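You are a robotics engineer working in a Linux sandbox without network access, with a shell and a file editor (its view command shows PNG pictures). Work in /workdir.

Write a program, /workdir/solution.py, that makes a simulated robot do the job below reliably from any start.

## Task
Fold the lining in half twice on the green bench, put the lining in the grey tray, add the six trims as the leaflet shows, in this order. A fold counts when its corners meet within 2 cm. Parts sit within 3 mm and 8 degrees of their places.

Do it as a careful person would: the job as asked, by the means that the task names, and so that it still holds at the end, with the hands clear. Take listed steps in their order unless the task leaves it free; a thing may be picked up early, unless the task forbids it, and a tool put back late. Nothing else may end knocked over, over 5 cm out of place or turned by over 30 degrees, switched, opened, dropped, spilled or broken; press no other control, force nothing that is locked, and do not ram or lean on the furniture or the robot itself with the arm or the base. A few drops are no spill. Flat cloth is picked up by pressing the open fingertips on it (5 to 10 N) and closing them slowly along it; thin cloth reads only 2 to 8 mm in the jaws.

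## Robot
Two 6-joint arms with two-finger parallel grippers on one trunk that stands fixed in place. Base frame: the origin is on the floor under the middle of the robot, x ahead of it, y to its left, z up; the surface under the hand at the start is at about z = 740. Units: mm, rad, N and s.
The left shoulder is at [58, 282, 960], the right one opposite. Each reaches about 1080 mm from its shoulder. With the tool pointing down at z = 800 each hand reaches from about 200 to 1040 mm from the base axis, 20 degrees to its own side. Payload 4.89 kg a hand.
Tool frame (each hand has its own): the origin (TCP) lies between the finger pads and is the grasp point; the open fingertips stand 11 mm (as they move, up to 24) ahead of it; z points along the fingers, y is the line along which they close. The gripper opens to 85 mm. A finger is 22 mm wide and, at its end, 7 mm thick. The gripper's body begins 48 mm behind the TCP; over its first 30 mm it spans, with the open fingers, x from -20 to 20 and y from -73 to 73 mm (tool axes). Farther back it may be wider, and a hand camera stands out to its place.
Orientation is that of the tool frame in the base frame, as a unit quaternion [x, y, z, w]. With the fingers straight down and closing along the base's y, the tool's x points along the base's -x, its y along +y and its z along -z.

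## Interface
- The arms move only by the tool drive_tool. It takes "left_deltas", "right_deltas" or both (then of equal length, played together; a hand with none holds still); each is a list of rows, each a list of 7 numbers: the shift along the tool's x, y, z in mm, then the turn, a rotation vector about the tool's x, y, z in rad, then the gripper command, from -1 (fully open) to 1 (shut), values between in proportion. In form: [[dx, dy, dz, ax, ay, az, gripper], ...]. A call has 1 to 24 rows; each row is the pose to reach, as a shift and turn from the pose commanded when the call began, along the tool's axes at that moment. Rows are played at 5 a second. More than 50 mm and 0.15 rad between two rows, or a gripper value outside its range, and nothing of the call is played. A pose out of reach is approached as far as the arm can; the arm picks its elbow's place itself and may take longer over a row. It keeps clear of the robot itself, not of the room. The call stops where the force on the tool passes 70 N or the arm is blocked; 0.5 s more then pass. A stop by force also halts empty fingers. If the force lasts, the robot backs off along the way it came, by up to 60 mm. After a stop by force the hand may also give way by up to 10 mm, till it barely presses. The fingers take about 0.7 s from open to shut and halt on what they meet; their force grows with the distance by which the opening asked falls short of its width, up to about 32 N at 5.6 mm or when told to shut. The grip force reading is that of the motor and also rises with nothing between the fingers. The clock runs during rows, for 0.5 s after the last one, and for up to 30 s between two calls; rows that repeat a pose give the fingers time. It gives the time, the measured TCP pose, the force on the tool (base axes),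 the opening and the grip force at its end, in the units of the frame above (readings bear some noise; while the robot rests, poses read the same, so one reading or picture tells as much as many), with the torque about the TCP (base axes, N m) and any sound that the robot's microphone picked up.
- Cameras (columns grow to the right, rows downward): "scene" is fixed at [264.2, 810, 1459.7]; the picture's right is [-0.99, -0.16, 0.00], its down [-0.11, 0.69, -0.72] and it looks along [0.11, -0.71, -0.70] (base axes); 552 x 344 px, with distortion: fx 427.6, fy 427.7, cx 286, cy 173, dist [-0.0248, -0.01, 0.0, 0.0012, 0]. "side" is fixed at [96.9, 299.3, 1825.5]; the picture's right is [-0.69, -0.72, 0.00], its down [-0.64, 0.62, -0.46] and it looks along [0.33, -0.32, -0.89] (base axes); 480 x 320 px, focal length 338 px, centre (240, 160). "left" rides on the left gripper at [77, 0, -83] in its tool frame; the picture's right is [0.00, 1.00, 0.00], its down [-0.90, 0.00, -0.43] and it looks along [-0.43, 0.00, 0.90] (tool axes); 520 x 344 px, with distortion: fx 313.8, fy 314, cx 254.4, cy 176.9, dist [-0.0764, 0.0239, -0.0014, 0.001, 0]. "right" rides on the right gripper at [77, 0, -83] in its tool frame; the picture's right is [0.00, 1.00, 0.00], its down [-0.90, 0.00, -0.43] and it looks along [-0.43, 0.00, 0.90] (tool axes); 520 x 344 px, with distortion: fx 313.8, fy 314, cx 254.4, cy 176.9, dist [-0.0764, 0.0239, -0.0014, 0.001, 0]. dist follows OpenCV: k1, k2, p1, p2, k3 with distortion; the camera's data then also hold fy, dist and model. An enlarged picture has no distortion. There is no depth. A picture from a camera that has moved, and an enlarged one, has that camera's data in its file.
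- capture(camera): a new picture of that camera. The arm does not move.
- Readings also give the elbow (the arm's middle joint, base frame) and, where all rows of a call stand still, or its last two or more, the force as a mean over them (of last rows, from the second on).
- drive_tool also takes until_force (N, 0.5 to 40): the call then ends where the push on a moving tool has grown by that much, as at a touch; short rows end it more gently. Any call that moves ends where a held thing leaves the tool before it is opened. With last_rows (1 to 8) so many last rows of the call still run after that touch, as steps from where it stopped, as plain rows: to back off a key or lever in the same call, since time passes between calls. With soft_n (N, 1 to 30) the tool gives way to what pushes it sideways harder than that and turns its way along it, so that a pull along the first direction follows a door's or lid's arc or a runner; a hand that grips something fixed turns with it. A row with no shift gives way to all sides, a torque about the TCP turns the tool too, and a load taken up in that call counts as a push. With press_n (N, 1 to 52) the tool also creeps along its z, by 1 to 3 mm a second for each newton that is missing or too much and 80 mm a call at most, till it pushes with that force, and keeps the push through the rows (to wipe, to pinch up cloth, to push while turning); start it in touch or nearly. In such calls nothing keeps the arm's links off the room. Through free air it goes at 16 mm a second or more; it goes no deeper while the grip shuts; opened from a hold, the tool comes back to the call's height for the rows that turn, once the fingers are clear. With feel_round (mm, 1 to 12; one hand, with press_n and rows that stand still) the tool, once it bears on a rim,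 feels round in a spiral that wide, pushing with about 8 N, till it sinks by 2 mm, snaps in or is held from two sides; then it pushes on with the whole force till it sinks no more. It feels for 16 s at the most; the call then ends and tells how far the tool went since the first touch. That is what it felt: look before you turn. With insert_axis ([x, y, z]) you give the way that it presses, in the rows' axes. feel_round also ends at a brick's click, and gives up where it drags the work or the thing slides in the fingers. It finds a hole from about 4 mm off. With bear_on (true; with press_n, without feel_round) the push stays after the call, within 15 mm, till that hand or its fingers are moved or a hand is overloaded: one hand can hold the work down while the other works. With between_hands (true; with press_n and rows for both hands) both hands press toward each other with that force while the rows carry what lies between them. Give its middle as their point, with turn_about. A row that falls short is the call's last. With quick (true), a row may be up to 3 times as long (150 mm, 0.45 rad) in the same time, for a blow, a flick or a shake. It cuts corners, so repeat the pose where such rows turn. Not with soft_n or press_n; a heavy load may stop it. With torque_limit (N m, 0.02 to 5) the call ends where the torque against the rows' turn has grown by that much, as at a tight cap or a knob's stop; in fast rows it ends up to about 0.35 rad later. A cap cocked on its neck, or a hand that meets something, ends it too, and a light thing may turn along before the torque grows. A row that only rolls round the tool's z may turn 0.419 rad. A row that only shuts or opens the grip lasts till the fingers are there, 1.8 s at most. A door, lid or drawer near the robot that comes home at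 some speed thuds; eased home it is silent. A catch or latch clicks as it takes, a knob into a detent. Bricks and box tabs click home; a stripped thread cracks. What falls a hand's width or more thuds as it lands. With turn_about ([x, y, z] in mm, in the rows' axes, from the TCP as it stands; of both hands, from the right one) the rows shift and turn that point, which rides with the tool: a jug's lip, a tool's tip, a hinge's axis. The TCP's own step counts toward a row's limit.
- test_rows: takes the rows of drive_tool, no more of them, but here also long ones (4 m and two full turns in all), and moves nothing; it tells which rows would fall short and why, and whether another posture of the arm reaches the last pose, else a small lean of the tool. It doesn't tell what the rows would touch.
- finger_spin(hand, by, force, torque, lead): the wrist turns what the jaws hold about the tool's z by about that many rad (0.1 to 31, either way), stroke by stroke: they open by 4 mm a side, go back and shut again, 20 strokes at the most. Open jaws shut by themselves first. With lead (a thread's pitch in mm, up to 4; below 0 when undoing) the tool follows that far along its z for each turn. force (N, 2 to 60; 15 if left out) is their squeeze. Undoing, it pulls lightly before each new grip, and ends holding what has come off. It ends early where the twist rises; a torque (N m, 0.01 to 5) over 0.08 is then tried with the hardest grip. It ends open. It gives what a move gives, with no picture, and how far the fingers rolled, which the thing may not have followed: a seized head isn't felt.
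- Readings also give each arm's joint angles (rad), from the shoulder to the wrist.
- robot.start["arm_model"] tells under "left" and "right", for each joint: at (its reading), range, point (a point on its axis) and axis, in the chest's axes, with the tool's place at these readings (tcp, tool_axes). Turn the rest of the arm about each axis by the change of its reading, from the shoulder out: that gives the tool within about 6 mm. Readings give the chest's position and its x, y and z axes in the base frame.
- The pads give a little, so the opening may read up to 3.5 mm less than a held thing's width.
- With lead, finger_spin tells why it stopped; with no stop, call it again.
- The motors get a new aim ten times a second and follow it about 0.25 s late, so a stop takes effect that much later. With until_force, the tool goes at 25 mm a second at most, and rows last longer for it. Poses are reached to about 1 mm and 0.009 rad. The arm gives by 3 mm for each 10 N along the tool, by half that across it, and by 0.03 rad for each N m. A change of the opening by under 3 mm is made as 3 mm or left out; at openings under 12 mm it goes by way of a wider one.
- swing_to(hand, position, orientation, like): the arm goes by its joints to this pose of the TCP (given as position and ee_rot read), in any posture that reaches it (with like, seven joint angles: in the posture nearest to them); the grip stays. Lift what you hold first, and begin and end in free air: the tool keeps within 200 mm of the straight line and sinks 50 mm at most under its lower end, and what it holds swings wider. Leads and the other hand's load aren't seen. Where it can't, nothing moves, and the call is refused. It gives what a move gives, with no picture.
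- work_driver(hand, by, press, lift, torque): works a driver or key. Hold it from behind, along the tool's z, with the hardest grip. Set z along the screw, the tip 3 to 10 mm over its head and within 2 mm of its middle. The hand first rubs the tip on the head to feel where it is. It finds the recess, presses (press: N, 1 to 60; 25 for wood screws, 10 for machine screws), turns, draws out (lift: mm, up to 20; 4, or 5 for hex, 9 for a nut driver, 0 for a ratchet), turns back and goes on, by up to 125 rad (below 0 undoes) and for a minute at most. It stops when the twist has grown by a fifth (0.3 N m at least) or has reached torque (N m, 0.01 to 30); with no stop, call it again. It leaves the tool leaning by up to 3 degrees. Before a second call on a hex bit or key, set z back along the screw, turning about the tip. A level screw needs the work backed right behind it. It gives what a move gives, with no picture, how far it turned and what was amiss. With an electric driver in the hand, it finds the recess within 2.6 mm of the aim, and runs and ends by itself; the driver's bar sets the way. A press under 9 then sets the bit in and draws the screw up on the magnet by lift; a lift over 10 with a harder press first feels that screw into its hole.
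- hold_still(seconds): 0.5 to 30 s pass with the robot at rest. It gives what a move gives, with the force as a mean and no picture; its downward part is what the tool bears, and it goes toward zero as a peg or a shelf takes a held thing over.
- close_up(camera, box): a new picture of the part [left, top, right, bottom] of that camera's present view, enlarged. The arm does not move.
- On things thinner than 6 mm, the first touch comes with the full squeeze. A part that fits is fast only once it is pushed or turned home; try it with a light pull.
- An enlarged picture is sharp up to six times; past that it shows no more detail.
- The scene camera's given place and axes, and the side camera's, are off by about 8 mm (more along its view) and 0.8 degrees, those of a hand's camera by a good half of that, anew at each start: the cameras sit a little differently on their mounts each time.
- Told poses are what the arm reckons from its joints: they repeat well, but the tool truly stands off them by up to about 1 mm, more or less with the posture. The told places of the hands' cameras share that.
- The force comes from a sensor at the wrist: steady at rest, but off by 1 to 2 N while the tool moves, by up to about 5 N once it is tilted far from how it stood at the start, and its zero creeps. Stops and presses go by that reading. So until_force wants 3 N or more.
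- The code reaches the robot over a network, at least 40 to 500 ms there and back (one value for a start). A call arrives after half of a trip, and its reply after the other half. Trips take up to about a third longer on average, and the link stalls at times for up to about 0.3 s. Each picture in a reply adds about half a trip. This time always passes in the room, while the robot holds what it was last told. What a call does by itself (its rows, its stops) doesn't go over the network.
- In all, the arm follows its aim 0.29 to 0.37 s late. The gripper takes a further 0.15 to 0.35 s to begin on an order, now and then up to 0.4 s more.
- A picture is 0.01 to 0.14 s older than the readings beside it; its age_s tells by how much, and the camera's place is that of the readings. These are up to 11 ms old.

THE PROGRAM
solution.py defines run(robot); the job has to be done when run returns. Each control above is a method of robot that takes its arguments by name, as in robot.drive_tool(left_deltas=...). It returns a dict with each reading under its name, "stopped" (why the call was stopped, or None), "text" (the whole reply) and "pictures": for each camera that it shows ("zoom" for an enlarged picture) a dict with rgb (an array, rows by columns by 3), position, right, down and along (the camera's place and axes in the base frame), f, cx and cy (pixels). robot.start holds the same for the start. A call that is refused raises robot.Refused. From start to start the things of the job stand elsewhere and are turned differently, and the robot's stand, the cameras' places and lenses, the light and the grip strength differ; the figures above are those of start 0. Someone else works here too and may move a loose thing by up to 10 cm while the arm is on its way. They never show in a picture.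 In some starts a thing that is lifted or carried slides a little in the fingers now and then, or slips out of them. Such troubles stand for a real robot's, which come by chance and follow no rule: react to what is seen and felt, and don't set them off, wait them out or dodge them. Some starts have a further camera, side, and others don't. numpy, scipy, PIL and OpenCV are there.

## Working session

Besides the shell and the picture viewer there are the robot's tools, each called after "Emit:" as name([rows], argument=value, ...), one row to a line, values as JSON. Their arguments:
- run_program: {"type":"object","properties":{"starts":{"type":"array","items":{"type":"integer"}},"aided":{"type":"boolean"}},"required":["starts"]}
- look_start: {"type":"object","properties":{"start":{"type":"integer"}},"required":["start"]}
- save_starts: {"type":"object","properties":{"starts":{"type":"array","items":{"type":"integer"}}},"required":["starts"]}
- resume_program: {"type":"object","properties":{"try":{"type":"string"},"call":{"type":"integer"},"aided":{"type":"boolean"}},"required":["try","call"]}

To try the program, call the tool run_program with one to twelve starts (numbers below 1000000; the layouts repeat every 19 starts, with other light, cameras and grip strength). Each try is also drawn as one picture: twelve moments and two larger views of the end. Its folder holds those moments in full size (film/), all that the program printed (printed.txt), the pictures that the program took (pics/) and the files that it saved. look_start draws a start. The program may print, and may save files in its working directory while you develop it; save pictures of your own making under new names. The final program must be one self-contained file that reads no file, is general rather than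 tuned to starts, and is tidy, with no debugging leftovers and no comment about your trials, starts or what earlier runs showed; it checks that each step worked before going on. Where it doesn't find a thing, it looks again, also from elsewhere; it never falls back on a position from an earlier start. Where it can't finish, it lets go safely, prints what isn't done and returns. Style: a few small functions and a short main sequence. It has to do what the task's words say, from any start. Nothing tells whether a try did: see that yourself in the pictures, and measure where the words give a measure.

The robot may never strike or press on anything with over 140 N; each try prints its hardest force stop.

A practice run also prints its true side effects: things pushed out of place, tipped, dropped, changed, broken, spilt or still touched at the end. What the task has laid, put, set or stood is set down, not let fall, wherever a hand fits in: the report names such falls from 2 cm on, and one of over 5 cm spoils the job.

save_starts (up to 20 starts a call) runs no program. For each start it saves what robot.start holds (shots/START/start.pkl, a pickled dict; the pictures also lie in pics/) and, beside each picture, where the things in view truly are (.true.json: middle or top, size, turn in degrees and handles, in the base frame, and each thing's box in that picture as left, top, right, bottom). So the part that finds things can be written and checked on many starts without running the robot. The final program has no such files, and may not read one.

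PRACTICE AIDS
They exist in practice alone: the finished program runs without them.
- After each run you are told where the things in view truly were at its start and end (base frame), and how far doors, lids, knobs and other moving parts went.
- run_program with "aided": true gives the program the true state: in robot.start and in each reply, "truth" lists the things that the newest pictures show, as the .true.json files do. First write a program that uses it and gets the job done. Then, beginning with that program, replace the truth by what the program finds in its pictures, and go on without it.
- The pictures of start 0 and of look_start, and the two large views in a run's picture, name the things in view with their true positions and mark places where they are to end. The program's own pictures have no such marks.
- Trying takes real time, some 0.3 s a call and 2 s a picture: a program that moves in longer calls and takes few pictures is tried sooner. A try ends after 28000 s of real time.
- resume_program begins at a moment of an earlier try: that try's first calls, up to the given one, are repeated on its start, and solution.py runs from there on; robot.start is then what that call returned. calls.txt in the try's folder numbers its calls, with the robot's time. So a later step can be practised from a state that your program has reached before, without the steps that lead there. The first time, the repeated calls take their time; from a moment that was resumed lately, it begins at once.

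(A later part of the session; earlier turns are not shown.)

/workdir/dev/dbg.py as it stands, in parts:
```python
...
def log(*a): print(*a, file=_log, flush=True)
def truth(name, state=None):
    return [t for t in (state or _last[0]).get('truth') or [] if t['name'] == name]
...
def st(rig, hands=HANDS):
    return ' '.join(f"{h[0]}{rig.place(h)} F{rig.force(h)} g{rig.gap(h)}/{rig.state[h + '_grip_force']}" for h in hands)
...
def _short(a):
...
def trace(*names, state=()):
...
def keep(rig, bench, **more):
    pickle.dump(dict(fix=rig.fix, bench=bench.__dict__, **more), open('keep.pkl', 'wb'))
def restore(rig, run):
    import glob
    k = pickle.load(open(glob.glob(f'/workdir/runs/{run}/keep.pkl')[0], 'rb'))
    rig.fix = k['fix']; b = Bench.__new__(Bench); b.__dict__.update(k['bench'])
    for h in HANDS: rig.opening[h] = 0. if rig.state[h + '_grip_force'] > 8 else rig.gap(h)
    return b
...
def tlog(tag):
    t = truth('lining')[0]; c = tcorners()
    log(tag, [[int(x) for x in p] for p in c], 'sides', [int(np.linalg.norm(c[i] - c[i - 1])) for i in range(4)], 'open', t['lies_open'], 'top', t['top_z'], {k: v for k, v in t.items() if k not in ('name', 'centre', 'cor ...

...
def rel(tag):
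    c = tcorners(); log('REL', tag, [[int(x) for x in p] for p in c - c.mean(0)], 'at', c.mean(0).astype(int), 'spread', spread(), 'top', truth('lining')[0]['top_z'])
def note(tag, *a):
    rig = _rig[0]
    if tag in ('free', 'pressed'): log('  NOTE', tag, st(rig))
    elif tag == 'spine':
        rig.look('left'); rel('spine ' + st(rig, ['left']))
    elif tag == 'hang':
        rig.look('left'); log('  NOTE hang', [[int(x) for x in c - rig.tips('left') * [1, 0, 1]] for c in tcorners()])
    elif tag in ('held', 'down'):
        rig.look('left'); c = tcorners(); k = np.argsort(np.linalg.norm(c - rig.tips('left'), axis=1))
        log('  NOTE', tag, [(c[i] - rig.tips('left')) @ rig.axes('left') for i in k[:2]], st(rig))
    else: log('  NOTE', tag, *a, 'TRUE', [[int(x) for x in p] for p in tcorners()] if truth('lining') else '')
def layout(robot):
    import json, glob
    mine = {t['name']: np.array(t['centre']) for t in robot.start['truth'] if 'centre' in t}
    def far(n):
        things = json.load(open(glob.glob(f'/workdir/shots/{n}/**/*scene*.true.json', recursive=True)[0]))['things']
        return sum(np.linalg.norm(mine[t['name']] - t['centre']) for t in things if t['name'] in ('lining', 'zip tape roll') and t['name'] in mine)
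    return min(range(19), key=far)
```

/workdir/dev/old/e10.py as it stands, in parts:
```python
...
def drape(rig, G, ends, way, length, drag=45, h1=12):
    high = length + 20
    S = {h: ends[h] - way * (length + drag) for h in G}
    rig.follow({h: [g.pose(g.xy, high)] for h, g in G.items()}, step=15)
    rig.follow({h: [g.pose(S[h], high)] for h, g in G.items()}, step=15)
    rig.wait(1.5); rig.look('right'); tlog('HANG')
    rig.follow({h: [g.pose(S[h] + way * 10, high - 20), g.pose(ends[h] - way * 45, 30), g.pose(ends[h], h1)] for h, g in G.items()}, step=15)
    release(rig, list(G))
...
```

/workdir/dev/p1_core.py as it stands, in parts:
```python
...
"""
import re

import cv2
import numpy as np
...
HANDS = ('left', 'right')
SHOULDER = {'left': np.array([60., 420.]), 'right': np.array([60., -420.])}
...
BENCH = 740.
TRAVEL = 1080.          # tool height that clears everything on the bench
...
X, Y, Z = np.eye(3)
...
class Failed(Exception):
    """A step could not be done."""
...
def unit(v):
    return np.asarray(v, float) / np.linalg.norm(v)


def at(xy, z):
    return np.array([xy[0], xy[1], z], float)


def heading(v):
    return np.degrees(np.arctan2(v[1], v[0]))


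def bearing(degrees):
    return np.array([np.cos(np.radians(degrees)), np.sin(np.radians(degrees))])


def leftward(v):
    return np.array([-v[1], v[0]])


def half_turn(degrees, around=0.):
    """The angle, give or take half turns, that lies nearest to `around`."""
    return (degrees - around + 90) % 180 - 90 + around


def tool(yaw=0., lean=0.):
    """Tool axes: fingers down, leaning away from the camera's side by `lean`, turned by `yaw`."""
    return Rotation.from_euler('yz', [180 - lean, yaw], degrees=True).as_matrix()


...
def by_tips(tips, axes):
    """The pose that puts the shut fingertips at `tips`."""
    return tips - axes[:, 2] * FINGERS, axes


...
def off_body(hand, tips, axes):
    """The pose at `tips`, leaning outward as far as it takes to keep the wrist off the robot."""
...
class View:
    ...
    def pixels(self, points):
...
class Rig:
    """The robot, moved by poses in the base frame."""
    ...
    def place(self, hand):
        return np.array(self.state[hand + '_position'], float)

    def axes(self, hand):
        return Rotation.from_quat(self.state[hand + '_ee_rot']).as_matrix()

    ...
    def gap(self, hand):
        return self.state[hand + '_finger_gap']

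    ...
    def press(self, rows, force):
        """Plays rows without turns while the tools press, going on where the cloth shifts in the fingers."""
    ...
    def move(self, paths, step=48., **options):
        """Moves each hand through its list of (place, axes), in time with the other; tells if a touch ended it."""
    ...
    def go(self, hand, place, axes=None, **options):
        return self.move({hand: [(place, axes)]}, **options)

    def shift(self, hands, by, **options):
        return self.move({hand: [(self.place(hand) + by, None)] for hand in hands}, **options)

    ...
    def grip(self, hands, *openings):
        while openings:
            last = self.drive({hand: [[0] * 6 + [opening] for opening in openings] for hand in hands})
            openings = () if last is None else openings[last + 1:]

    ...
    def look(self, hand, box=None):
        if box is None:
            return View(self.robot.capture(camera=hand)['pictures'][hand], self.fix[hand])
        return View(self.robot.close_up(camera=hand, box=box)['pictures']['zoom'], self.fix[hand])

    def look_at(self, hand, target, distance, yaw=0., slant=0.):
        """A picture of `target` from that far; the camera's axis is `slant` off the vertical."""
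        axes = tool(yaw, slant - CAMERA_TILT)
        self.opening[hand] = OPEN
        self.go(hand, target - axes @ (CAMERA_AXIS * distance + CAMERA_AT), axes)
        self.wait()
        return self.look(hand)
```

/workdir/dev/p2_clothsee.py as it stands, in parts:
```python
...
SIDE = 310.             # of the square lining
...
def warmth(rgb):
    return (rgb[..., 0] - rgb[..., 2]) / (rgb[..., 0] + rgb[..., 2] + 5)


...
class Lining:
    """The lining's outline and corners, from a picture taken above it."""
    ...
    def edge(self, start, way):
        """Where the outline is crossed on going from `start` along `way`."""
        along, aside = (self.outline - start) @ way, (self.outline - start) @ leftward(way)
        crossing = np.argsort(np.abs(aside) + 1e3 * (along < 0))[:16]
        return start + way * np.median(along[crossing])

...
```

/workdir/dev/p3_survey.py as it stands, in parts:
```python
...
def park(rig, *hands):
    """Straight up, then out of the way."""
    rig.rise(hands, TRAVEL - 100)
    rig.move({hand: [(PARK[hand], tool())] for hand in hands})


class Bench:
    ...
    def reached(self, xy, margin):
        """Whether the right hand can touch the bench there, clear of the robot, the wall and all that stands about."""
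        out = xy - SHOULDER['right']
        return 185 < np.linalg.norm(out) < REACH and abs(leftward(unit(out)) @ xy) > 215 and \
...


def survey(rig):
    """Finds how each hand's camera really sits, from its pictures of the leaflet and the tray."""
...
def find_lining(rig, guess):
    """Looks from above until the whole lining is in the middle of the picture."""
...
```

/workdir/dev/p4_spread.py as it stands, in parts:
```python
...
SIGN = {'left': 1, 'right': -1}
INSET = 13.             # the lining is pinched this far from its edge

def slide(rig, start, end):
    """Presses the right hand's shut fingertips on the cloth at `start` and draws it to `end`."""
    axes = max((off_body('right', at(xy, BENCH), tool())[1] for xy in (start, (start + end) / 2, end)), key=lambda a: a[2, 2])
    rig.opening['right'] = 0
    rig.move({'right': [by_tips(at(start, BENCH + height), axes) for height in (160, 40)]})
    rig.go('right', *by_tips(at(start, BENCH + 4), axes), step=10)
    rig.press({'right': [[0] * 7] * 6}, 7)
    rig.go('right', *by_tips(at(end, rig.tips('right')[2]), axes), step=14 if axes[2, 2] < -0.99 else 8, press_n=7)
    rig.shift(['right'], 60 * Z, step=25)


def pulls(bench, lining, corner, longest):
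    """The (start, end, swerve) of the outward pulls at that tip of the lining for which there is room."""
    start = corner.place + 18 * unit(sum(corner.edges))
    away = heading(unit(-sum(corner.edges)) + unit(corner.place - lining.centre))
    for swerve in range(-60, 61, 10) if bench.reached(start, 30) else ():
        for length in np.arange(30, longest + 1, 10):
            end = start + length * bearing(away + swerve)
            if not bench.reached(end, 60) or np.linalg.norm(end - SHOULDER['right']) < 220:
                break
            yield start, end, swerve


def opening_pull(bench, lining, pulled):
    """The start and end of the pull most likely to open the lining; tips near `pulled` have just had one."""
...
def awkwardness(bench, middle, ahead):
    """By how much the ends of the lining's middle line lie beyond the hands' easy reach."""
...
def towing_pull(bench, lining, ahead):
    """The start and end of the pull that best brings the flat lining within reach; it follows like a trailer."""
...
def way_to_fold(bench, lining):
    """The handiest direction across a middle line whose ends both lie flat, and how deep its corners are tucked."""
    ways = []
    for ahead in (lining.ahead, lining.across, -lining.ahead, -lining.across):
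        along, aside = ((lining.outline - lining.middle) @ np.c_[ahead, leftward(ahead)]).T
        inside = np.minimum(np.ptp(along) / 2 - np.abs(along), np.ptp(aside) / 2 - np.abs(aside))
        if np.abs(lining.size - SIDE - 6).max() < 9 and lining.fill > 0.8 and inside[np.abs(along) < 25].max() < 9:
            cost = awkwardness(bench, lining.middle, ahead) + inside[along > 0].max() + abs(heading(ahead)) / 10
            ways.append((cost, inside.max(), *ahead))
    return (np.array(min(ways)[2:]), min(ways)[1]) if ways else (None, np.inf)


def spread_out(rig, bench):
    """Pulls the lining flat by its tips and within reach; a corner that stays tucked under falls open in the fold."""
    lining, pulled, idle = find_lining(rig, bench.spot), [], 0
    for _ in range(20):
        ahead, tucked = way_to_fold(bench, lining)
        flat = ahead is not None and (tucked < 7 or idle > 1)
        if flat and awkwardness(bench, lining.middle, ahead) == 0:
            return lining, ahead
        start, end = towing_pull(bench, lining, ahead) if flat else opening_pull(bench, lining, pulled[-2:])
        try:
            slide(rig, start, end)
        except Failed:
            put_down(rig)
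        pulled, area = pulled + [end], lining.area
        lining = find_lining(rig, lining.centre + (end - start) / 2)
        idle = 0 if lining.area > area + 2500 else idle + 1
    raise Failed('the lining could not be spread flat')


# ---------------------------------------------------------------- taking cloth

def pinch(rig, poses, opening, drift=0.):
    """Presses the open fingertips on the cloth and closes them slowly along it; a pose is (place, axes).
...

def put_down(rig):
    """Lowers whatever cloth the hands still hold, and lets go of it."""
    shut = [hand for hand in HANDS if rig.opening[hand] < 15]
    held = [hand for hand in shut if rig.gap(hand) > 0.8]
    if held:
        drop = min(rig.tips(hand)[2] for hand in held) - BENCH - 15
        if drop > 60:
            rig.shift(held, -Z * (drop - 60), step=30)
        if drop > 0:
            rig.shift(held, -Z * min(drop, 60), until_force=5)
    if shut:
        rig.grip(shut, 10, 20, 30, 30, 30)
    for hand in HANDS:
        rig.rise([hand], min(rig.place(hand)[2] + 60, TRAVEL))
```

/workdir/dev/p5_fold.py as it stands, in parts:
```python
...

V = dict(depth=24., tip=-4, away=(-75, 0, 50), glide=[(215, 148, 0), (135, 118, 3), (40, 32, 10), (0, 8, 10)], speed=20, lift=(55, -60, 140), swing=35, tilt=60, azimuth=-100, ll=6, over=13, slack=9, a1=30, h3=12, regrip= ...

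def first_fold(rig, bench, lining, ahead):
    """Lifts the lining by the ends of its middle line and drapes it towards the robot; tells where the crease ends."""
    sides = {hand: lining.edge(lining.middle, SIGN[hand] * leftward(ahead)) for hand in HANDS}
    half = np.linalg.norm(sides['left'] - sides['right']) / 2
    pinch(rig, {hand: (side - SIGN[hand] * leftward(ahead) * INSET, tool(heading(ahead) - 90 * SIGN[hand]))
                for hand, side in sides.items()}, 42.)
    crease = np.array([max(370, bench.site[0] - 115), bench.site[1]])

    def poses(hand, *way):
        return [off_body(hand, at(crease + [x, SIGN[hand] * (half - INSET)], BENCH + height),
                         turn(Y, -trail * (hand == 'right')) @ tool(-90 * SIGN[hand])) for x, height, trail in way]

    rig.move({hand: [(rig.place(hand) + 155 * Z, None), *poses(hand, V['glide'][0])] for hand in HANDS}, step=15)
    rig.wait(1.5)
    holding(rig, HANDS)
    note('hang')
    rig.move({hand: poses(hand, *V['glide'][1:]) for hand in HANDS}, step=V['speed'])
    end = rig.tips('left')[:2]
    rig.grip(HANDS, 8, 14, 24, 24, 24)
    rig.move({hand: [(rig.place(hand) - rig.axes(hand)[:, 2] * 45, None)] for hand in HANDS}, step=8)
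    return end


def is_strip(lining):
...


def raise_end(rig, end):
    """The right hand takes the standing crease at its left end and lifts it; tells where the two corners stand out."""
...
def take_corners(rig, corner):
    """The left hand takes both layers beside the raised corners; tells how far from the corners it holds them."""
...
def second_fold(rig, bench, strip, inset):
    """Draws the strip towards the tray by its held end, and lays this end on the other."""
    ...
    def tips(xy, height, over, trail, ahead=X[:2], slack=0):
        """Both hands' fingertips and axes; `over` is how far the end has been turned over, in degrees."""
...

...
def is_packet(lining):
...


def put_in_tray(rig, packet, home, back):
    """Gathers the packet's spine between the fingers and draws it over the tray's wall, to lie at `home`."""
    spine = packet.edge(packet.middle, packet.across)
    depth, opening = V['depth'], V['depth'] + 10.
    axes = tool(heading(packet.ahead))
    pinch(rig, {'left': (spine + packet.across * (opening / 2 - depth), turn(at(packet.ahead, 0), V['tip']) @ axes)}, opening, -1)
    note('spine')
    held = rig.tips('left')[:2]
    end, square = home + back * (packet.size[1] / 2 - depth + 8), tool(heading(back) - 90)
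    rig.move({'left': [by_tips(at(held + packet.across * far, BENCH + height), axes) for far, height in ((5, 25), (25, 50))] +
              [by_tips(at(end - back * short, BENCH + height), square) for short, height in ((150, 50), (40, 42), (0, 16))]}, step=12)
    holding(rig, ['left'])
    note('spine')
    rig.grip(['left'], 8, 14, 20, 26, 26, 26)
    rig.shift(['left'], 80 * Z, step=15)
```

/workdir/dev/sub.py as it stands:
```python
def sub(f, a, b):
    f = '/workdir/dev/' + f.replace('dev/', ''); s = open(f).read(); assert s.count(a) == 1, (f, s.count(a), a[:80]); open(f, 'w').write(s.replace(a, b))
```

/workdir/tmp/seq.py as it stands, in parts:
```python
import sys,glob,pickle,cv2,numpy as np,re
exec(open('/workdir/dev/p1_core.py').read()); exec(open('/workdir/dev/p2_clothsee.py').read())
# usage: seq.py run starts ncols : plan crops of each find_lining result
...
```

```bash
cd /workdir; cat > dev/e45.py <<'E'
def run(robot):
    rig = Rig(robot); restore(rig, '055_start384'); rig.opening['right'] = 0
    log(st(rig, ['right']))
    p0, ax = rig.place('right'), rig.axes('right')
    way = at(unit(np.array([636.2, -571.6]) - p0[:2]), 0)
    for rep in range(3):
        for k in range(3):
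            try: rig.go('right', rig.place('right') * [1, 1, 0] + p0 * Z + way * 70 * (-1) ** rep, ax, step=14)
            except Failed as e: log(rig.state['text'])
            log(rep, st(rig, ['right']), rig.state['right_ft_torque'])
    for rep in range(4):
        try: rig.go('right', rig.place('right') + way * 200 * (-1) ** (rep + 1), ax, step=14, press_n=7)
        except Failed as e: log(rig.state['text']); break
        log('press', st(rig, ['right']), [l for l in rig.state['text'].split('\n') if 'press' in l])
E
dev/mk e45
```

```text
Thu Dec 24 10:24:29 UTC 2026
checked 915 lines DUPLICATES set()
```

Emit:
resume_program(try="055_start384", call=53)

```text
start 384: the program ran to its end; ended at 90 s after 11 calls; force stops 2, the hardest at 70 N; side effects: lining is still touched; picture: runs/056_start384/film.png
truly, at the start (base frame, mm): lining middle [366.0, -433.0, 759.0], its own corners [[320.0, -468.0, 741.0], [298.0, -389.0, 747.0], [323.0, -369.0, 760.0], [451.0, -514.0, 741.0]], 27% lying open; green bench top [620.0, 125.0, 740.0], turned 90.0 degrees; grey tray top [360.0, 170.0, 746.0], turned -90.0 degrees; small webbing roll middle [543.0, 357.0, 761.0], turned 56.0 degrees; small thread cone middle [482.0, 448.0, 788.0], turned -81.0 degrees; zip tape roll middle [435.0, 351.0, 764.0], turned 38.0 degrees; wound bobbin middle [394.0, 424.0, 755.0], turned -47.0 degrees; wound bobbin middle [351.0, 334.0, 755.0], turned 75.0 degrees; strap buckle middle [274.0, 421.0, 759.0], turned -33.0 degrees; tray leaflet middle [691.0, -38.0, 873.0], turned -90.0 degrees; grey tray middle [420.0, 170.0, 774.0], turned -90.0 degrees; trims board middle [396.0, 383.0, 747.0], turned -91.0 degrees; roll of pouch cloth middle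 [854.0, -400.0, 782.0], turned -180.0 degrees
truly, at the end (base frame, mm): lining middle [376.0, -441.0, 754.0], its own corners [[319.0, -468.0, 741.0], [297.0, -391.0, 748.0], [336.0, -349.0, 757.0], [456.0, -496.0, 741.0]], 34% lying open; green bench top [620.0, 125.0, 740.0], turned 90.0 degrees; grey tray top [360.0, 170.0, 746.0], turned -90.0 degrees; small webbing roll middle [543.0, 357.0, 761.0], turned 56.0 degrees; small thread cone middle [482.0, 448.0, 788.0], turned -81.0 degrees; zip tape roll middle [435.0, 351.0, 764.0], turned 38.0 degrees; wound bobbin middle [394.0, 424.0, 755.0], turned -47.0 degrees; wound bobbin middle [351.0, 334.0, 755.0], turned 75.0 degrees; strap buckle middle [274.0, 421.0, 759.0], turned -33.0 degrees; trims board middle [396.0, 383.0, 747.0], turned -91.0 degrees; grey tray middle [420.0, 170.0, 774.0], turned -90.0 degrees; roll of pouch cloth middle [854.0, -400.0, 782.0], turned -180.0 degrees
```

```bash
cd /workdir; cut -c1-330 $(ls -d runs/056*)/log.txt
```

```text
r[ 439.  -497.1  765.7] F[-0.6  0.6  2. ] g0.0/28.6
    !call 1 drive_tool [] stopped=stopped in row 5 (right hand): the force on the tool passed its limit at 70 []
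clock: 70.3
left_position: [450.4, 380.0, 1080.0]
left_ee_rot: [0.001, 1.0, 0.0, -0.001]
left_wrist_force: [-0.9, -0.3, 0.0]
left_ft_torque: [0.07, -0.12, -0.02]
left_finger_gap: 85.1
left_grip_force: 0.1
left_joint angles: [-0.246, -0.286, 0.0, 1.974, 1.686, 1.571, -0.25]
left_elbow: [-55.1, 383.9, 1367.9]
right_position: [502.0, -521.1, 763.8]
right_ee_rot: [0.001, 1.0, 0.002, -0.002]
right_wrist_force: [-0.3, 0.6, 1.8]
right_ft_torque: [-0.05, 0.08, 0.01]
right_finger_gap: 0.0
right_grip_force: 27.4
right_joint angles: [-0.525, 0.375, 0.0, 2.293, 2.663, 1.571, -0.524]
right_elbow: [199.0, -492.3, 1355.0]
right joints allow a turn about the tool's z of: [3.491, -2.443]
chest position: [-0.1, 0.1, 959.9]
chest axes: [[1.0, 0.0, 0.0], [0.0, 1.0, 0.0], [0.0, 0.0, 1.0]]
stops so far: 1, the hardest at 70 N
stopped in row 5 (right hand): the force on the tool passed its limit at 70 N (the readings are from after the stop); the commanded pose is now the measured one
0 r[ 502.  -521.1  763.8] F[-0.3  0.6  1.8] g0.0/27.4 [-0.05, 0.08, 0.01]
0 r[ 568.3 -545.3  765.6] F[0.3 0.1 0.5] g0.0/28.1 [-0.03, 0.05, -0.02]
0 r[ 633.3 -570.8  765.5] F[ 0.  -0.4  0.3] g0.0/27.7 [0.04, 0.0, 0.0]
1 r[ 567.7 -546.2  766.2] F[ 0.7 -1.1  1.4] g0.0/27.9 [0.16, 0.1, -0.01]
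1 r[ 503.  -521.   765.8] F[ 0.5 -0.1  0.6] g0.0/27.7 [0.03, 0.07, -0.01]
1 r[ 436.9 -496.8  765.5] F[0.8 0.6 0.7] g0.0/27.7 [-0.08, 0.12, -0.01]
2 r[ 502.7 -521.1  765.3] F[-0.1 -0.1  1. ] g0.0/27.5 [0.02, 0.02, -0.01]
2 r[ 568.3 -545.5  766.5] F[-0.2  0.   0.2] g0.0/28.5 [-0.02, -0.02, -0.02]
2 r[ 633.7 -570.4  765.9] F[ 0.4 -0.5 -0.4] g0.0/27.9 [0.06, 0.07, 0.0]
press r[ 447.5 -500.8  763.7] F[ 4.9 -1.4  8.6] g0.0/28.2 []
    !call 11 drive_tool [('press_n', 7)] stopped=stopped in row 3 (right hand): the force on the tool passed its limit at 70 []
clock: 90.2
left_position: [450.3, 380.1, 1080.0]
left_ee_rot: [0.001, 1.0, 0.0, -0.001]
left_wrist_force: [-0.5, -0.3, -0.2]
left_ft_torque: [0.05, -0.06, 0.0]
left_finger_gap: 85.1
left_grip_force: 0.0
left_joint angles: [-0.246, -0.286, 0.0, 1.974, 1.686, 1.571, -0.25]
left_elbow: [-55.1, 383.9, 1367.9]
right_position: [450.9, -502.1, 764.1]
right_ee_rot: [0.0, 1.0, 0.001, -0.001]
right_wrist_force: [-1.0, 0.0, -0.1]
right_ft_torque: [0.02, -0.07, -0.02]
right_finger_gap: 0.0
right_grip_force: 28.4
right_joint angles: [-0.55, 0.293, 0.0, 2.443, 2.735, 1.571, -0.548]
right_elbow: [169.0, -477.9, 1367.1]
right joints allow a turn about the tool's z of: [3.491, -2.443]
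chest position: [-0.1, 0.1, 959.9]
chest axes: [[1.0, 0.0, 0.0], [0.0, 1.0, 0.0], [0.0, 0.0, 1.0]]
stops so far: 2, the hardest at 70 N
stopped in row 3 (right hand): the force on the tool passed its limit at 70 N (the readings are from after the stop); the commanded pose is now the measured one
```

```bash
cd /workdir; cat > tmp/ed.py <<'E'
from sub import sub
f='dev/p4_spread.py'
sub(f,'''def slide(rig, start, end):
    """Presses the right hand's shut fingertips on the cloth at `start` and draws it to `end`."""
    axes = max((off_body('right', at(xy, BENCH), tool())[1] for xy in (start, (start + end) / 2, end)), key=lambda a: a[2, 2])
    rig.opening['right'] = 0
    rig.move({'right': [by_tips(at(start, BENCH + height), axes) for height in (160, 40)]})
    rig.go('right', *by_tips(at(start, BENCH + 4), axes), step=10)
    rig.press({'right': [[0] * 7] * 6}, 7)
    rig.go('right', *by_tips(at(end, rig.tips('right')[2]), axes), step=14 if axes[2, 2] < -0.99 else 8, press_n=7)
''','''def touch_down(rig, hand, spot, axes, force):
    """Presses the shut fingertips on the cloth."""
    rig.opening[hand] = 0
    rig.move({hand: [by_tips(spot + height * Z, axes) for height in (160, 40)]})
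    rig.go(hand, *by_tips(spot + 4 * Z, axes), step=10)
    rig.press({hand: [[0] * 7] * 8}, force)


def slide(rig, start, end):
    """The right hand draws the cloth from `start` to `end` under its fingertips."""
    axes = max((off_body('right', at(xy, BENCH), tool())[1] for xy in (start, (start + end) / 2, end)), key=lambda a: a[2, 2])
    touch_down(rig, 'right', at(start, BENCH), axes, 7)
    rig.go('right', *by_tips(at(end, rig.tips('right')[2]), axes), step=11 if axes[2, 2] < -0.99 else 8, press_n=7)
''')
sub(f,'''    start = corner.place + 18 * unit(sum(corner.edges))
    away = heading(unit(-sum(corner.edges)) + unit(corner.place - lining.centre))
    for swerve in range(-60, 61, 10) if bench.reached(start, 30) else ():
        for length in np.arange(30, longest + 1, 10):
            end = start + length * bearing(away + swerve)
            if not bench.reached(end, 60) or np.linalg.norm(end - SHOULDER['right']) < 220:
''','''    away = heading(unit(-sum(corner.edges)) + unit(corner.place - lining.centre))
    for swerve in range(-60, 61, 10):
        for length in np.arange(30, longest + 1, 10):
            start = corner.place + (18 + length / 12) * unit(sum(corner.edges))
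            end = start + length * bearing(away + swerve)
            if not bench.reached(start, 30) or not bench.reached(end, 60) or np.linalg.norm(end - SHOULDER['right']) < 220:
''')
sub(f,'inside[np.abs(along) < 25].max() < 9','inside[np.abs(along) < 50].max() < 10')
s=open(f).read()
a=s.index('def spread_out'); b=s.index('# ---------------------------------------------------------------- taking cloth')
s=s[:a]+'''def drape(rig, xy, way, path):
    """The right hand pinches the cloth up at `xy`, carries it through the (place, height) of `path` and lets go."""
    axes = tool(half_turn(heading(way)))
    pinch(rig, {'right': (xy, off_body('right', at(xy, BENCH), axes)[1])}, 30.)
    rig.move({'right': [off_body('right', at(place, BENCH + height), axes) for place, height in path]}, step=20)
    put_down(rig)


def open_tuck(rig, bench, lining):
    """Lifts the fold of the largest tucked corner, so that the corner falls open; tells whether there was one."""
    square = [lining.middle + (a * lining.ahead * lining.size[0] + b * lining.across * lining.size[1]) / 2
              for a in (1, -1) for b in (1, -1)]
    inward = max((lining.outline[np.argmin(np.linalg.norm(lining.outline - tip, axis=1))] - tip for tip in square),
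                 key=np.linalg.norm)
    depth, inward = np.linalg.norm(inward), unit(inward)
    xy = min(square, key=lambda tip: tip @ inward) + inward * (depth + 20)
    if depth < 25 or lining.area < 0.7 * SIDE ** 2 or not bench.reached(xy, 50):
        return False
    drape(rig, xy, inward, [(xy + inward * 10, 40), (xy + inward * (depth / 2 + 20), depth + 60),
                            (xy + inward * (depth + 45), depth / 2 + 10), (xy + inward * (depth + 35), 14)])
    return True


def unfold(rig, bench):
    """Lets the lining hang from its far edge, so that all its folds fall open, and lays it on the bench again."""
    lining = find_lining(rig, bench.site)
    xy = lining.edge(lining.centre, X[:2]) - 25 * X[:2]
    drape(rig, xy, X[:2], [(xy, 370)] + [(bench.spot + [x, 0], height) for x, height in ((-120, 360), (-60, 270), (150, 14))])


def spread_out(rig, bench):
    """Pulls the lining flat by its tips and within reach; a corner that stays tucked under falls open in the fold."""
    lining, pulled, idle, tows = find_lining(rig, bench.spot), [], 0, 0
    for _ in range(20):
        ahead, tucked = way_to_fold(bench, lining)
        flat = ahead is not None and (tucked < 7 or idle > 1) and tucked < V['tuck']
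        if flat and awkwardness(bench, lining.middle, ahead) <= 4 * tows:
            return lining, ahead
        area, guess, tows = lining.area, lining.centre, tows + flat
        try:
            if not flat and idle > 1 and open_tuck(rig, bench, lining):
                pulled, idle = [], -1
            else:
                start, end = towing_pull(bench, lining, ahead) if flat else opening_pull(bench, lining, pulled[-2:])
                slide(rig, start, end)
                pulled, guess = pulled + [end], guess + (end - start) / 2
        except Failed:
            put_down(rig)
        lining = find_lining(rig, guess)
        idle = 0 if lining.area > area + 2500 else idle + 1
    raise Failed('the lining could not be spread flat')


'''+s[b:]
s=s[:s.index('def put_down')]+'''def put_down(rig):
    """Lowers whatever cloth the hands still hold, lets go of it and draws the hands back."""
    shut = [hand for hand in HANDS if rig.opening[hand] < 15]
    held = [hand for hand in shut if rig.gap(hand) > 0.8]
    drop = min((rig.tips(hand)[2] - BENCH - 15 for hand in held), default=0)
    with suppress(Failed):
        if drop > 80:
            rig.shift(held, -Z * (drop - 80), step=30)
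        if drop > 3:
            rig.shift(held, -Z * min(drop, 80), until_force=5)
    with suppress(Failed):
        if shut:
            rig.grip(shut, 10, 20, 30, 30, 30)
    close = np.linalg.norm(rig.place('left') - rig.place('right')) < 260
    for hand, other in (HANDS, HANDS[::-1]):
        with suppress(Failed):
            if rig.place(hand)[2] < TRAVEL - 120:
                apart = unit((rig.place(hand) - rig.place(other)) * [1, 1, 0]) * 50 * close
                back = rig.place(hand) - 45 * rig.axes(hand)[:, 2]
                rig.move({hand: [(back, None), (back + apart + 50 * Z, None)]}, step=15)
'''
open(f,'w').write(s)
sub('dev/p1_core.py','import re\n','import re\nfrom contextlib import suppress\n')
f='dev/p5_fold.py'
sub(f,"(side - SIGN[hand] * leftward(ahead) * INSET, tool","(side - SIGN[hand] * leftward(ahead) * INSET - 2 * ahead, tool")
sub(f,"lift=(55, -60, 140), swing=35","tuck=999, lift=(53, -58, 132), swing=32")
sub(f,"over=13","over=10")
sub(f,"depth=24.","depth=25.")
s=open(f).read()
s=s.replace("    note('spine')\n","")
s+='''

def smooth_top(rig, packet, floor):
    """Strokes the top layer away from the spine until its edge comes level with the layers below."""
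    back, ahead = packet.across, packet.ahead
    mark = packet.edge(packet.edge(packet.middle - 30 * back, ahead) - 25 * ahead, -back)
    touch_down(rig, 'left', at(mark + 45 * back, floor + 2), tool(heading(back)), 5)
    steps = np.arange(-16, 16, 0.5)
    strip = np.array([[at(mark - back * step + ahead * aside, floor + 2) for aside in range(-8, 9)] for step in steps])
    edges = []
    while len(edges) < 6:
        view = rig.look('left')
        uv = view.pixels(strip).astype(np.float32)
        yellow = warmth(cv2.remap(view.rgb, uv[..., 0], uv[..., 1], cv2.INTER_LINEAR).mean(1))
        edges.append(steps[np.sum(yellow > (yellow[:6].mean() + yellow[-4:].mean()) / 2) - 1])
        note('edge', edges[-1])
        if edges[-1] > edges[0] + 2:
            break
        rig.shift(['left'], at(-5 * back - ahead, 0), step=3, press_n=5)
    rig.shift(['left'], 60 * Z, step=15)
'''
open(f,'w').write(s)
sub('dev/dbg.py',"    elif tag == 'hang':","    elif tag == 'edge': rel(f'edge {a[0]} ' + st(rig, ['left']))\n    elif tag == 'hang':")
E
PYTHONPATH=dev python3 tmp/ed.py
cat > dev/e44.py <<'E'
trace('find_lining', 'first_fold', 'raise_end', 'take_corners', 'second_fold', 'put_in_tray', 'survey', 'put_down', 'opening_pull', 'towing_pull', 'way_to_fold', 'open_tuck', 'unfold', 'smooth_top', state=('pinch', 'slide'))
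def run(robot):
    n = layout(robot); force = {1: 'strip', 5: 'packet', 6: 'strip', 14: 'tray'}.get(n); V.update(tuck=25 if n in (4, 17, 11, 16) else 999); log('VARIANT', force, V['tuck'])
    rig = Rig(robot); bench = survey(rig); keep(rig, bench); log('site', bench.site, 'spot', bench.spot, 'wall', bench.wall)
    tray = [t for t in truth('grey tray', robot.start) if 'top' in t] or [t for t in truth('grey tray') if 'top' in t]
    for attempt in range(2):
      try:
        if attempt: put_down(rig); unfold(rig, bench)
        lining, ahead = spread_out(rig, bench); tlog('RESULT flat')
        end = first_fold(rig, bench, lining, ahead)
        strip = find_lining(rig, end + [60, -140]); tlog('RESULT strip ' + str(is_strip(strip)))
        if not is_strip(strip) or (force == 'strip' and not attempt): continue
        middle = second_fold(rig, bench, strip, take_corners(rig, raise_end(rig, end)))
        packet = find_lining(rig, middle); park(rig, 'right'); rel('RESULT packet ' + _short(packet).split('[\'')[0])
        if not is_packet(packet) or (force == 'packet' and not attempt): continue
        home = np.array(tray[0]['top'][:2])
        put_in_tray(rig, packet, home, Y[:2])
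        packet = Lining(rig.look_at('left', at(home + [50, 0], BENCH), 350), 750); rel('RESULT tray ' + _short(packet).split('[\'')[0])
        smooth_top(rig, packet, 746)
        packet = Lining(rig.look_at('left', at(home + [50, 0], BENCH), 350), 750); rel('RESULT smooth ' + _short(packet).split('[\'')[0])
        return
      except Failed as e:
        log('RESULT FAILED', e, st(rig)); rig.look('left'); rig.look('right')
      except Exception as e:
        import traceback; log('RESULT CRASH', traceback.format_exc()[-300:]); return
E
dev/mk e44; sed -i 's/(opening_pull|towing_pull)/(opening_pull|towing_pull|unfold|open_tuck.*True)/; s/s\/.\*\\\] unrolling.\*\/u\//s\/.*\\] open_tuck.*\/u\/; s\/.*\\] unfold.*\/U\//' tmp/res; tmp/res 055 | head -2
```

```text
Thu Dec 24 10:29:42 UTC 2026
checked 991 lines DUPLICATES set()
== 380 0 acts: pppppTppTxTxTT
 flat [294, 251, 289, 313] open 0.93 top 766.0 {}
```

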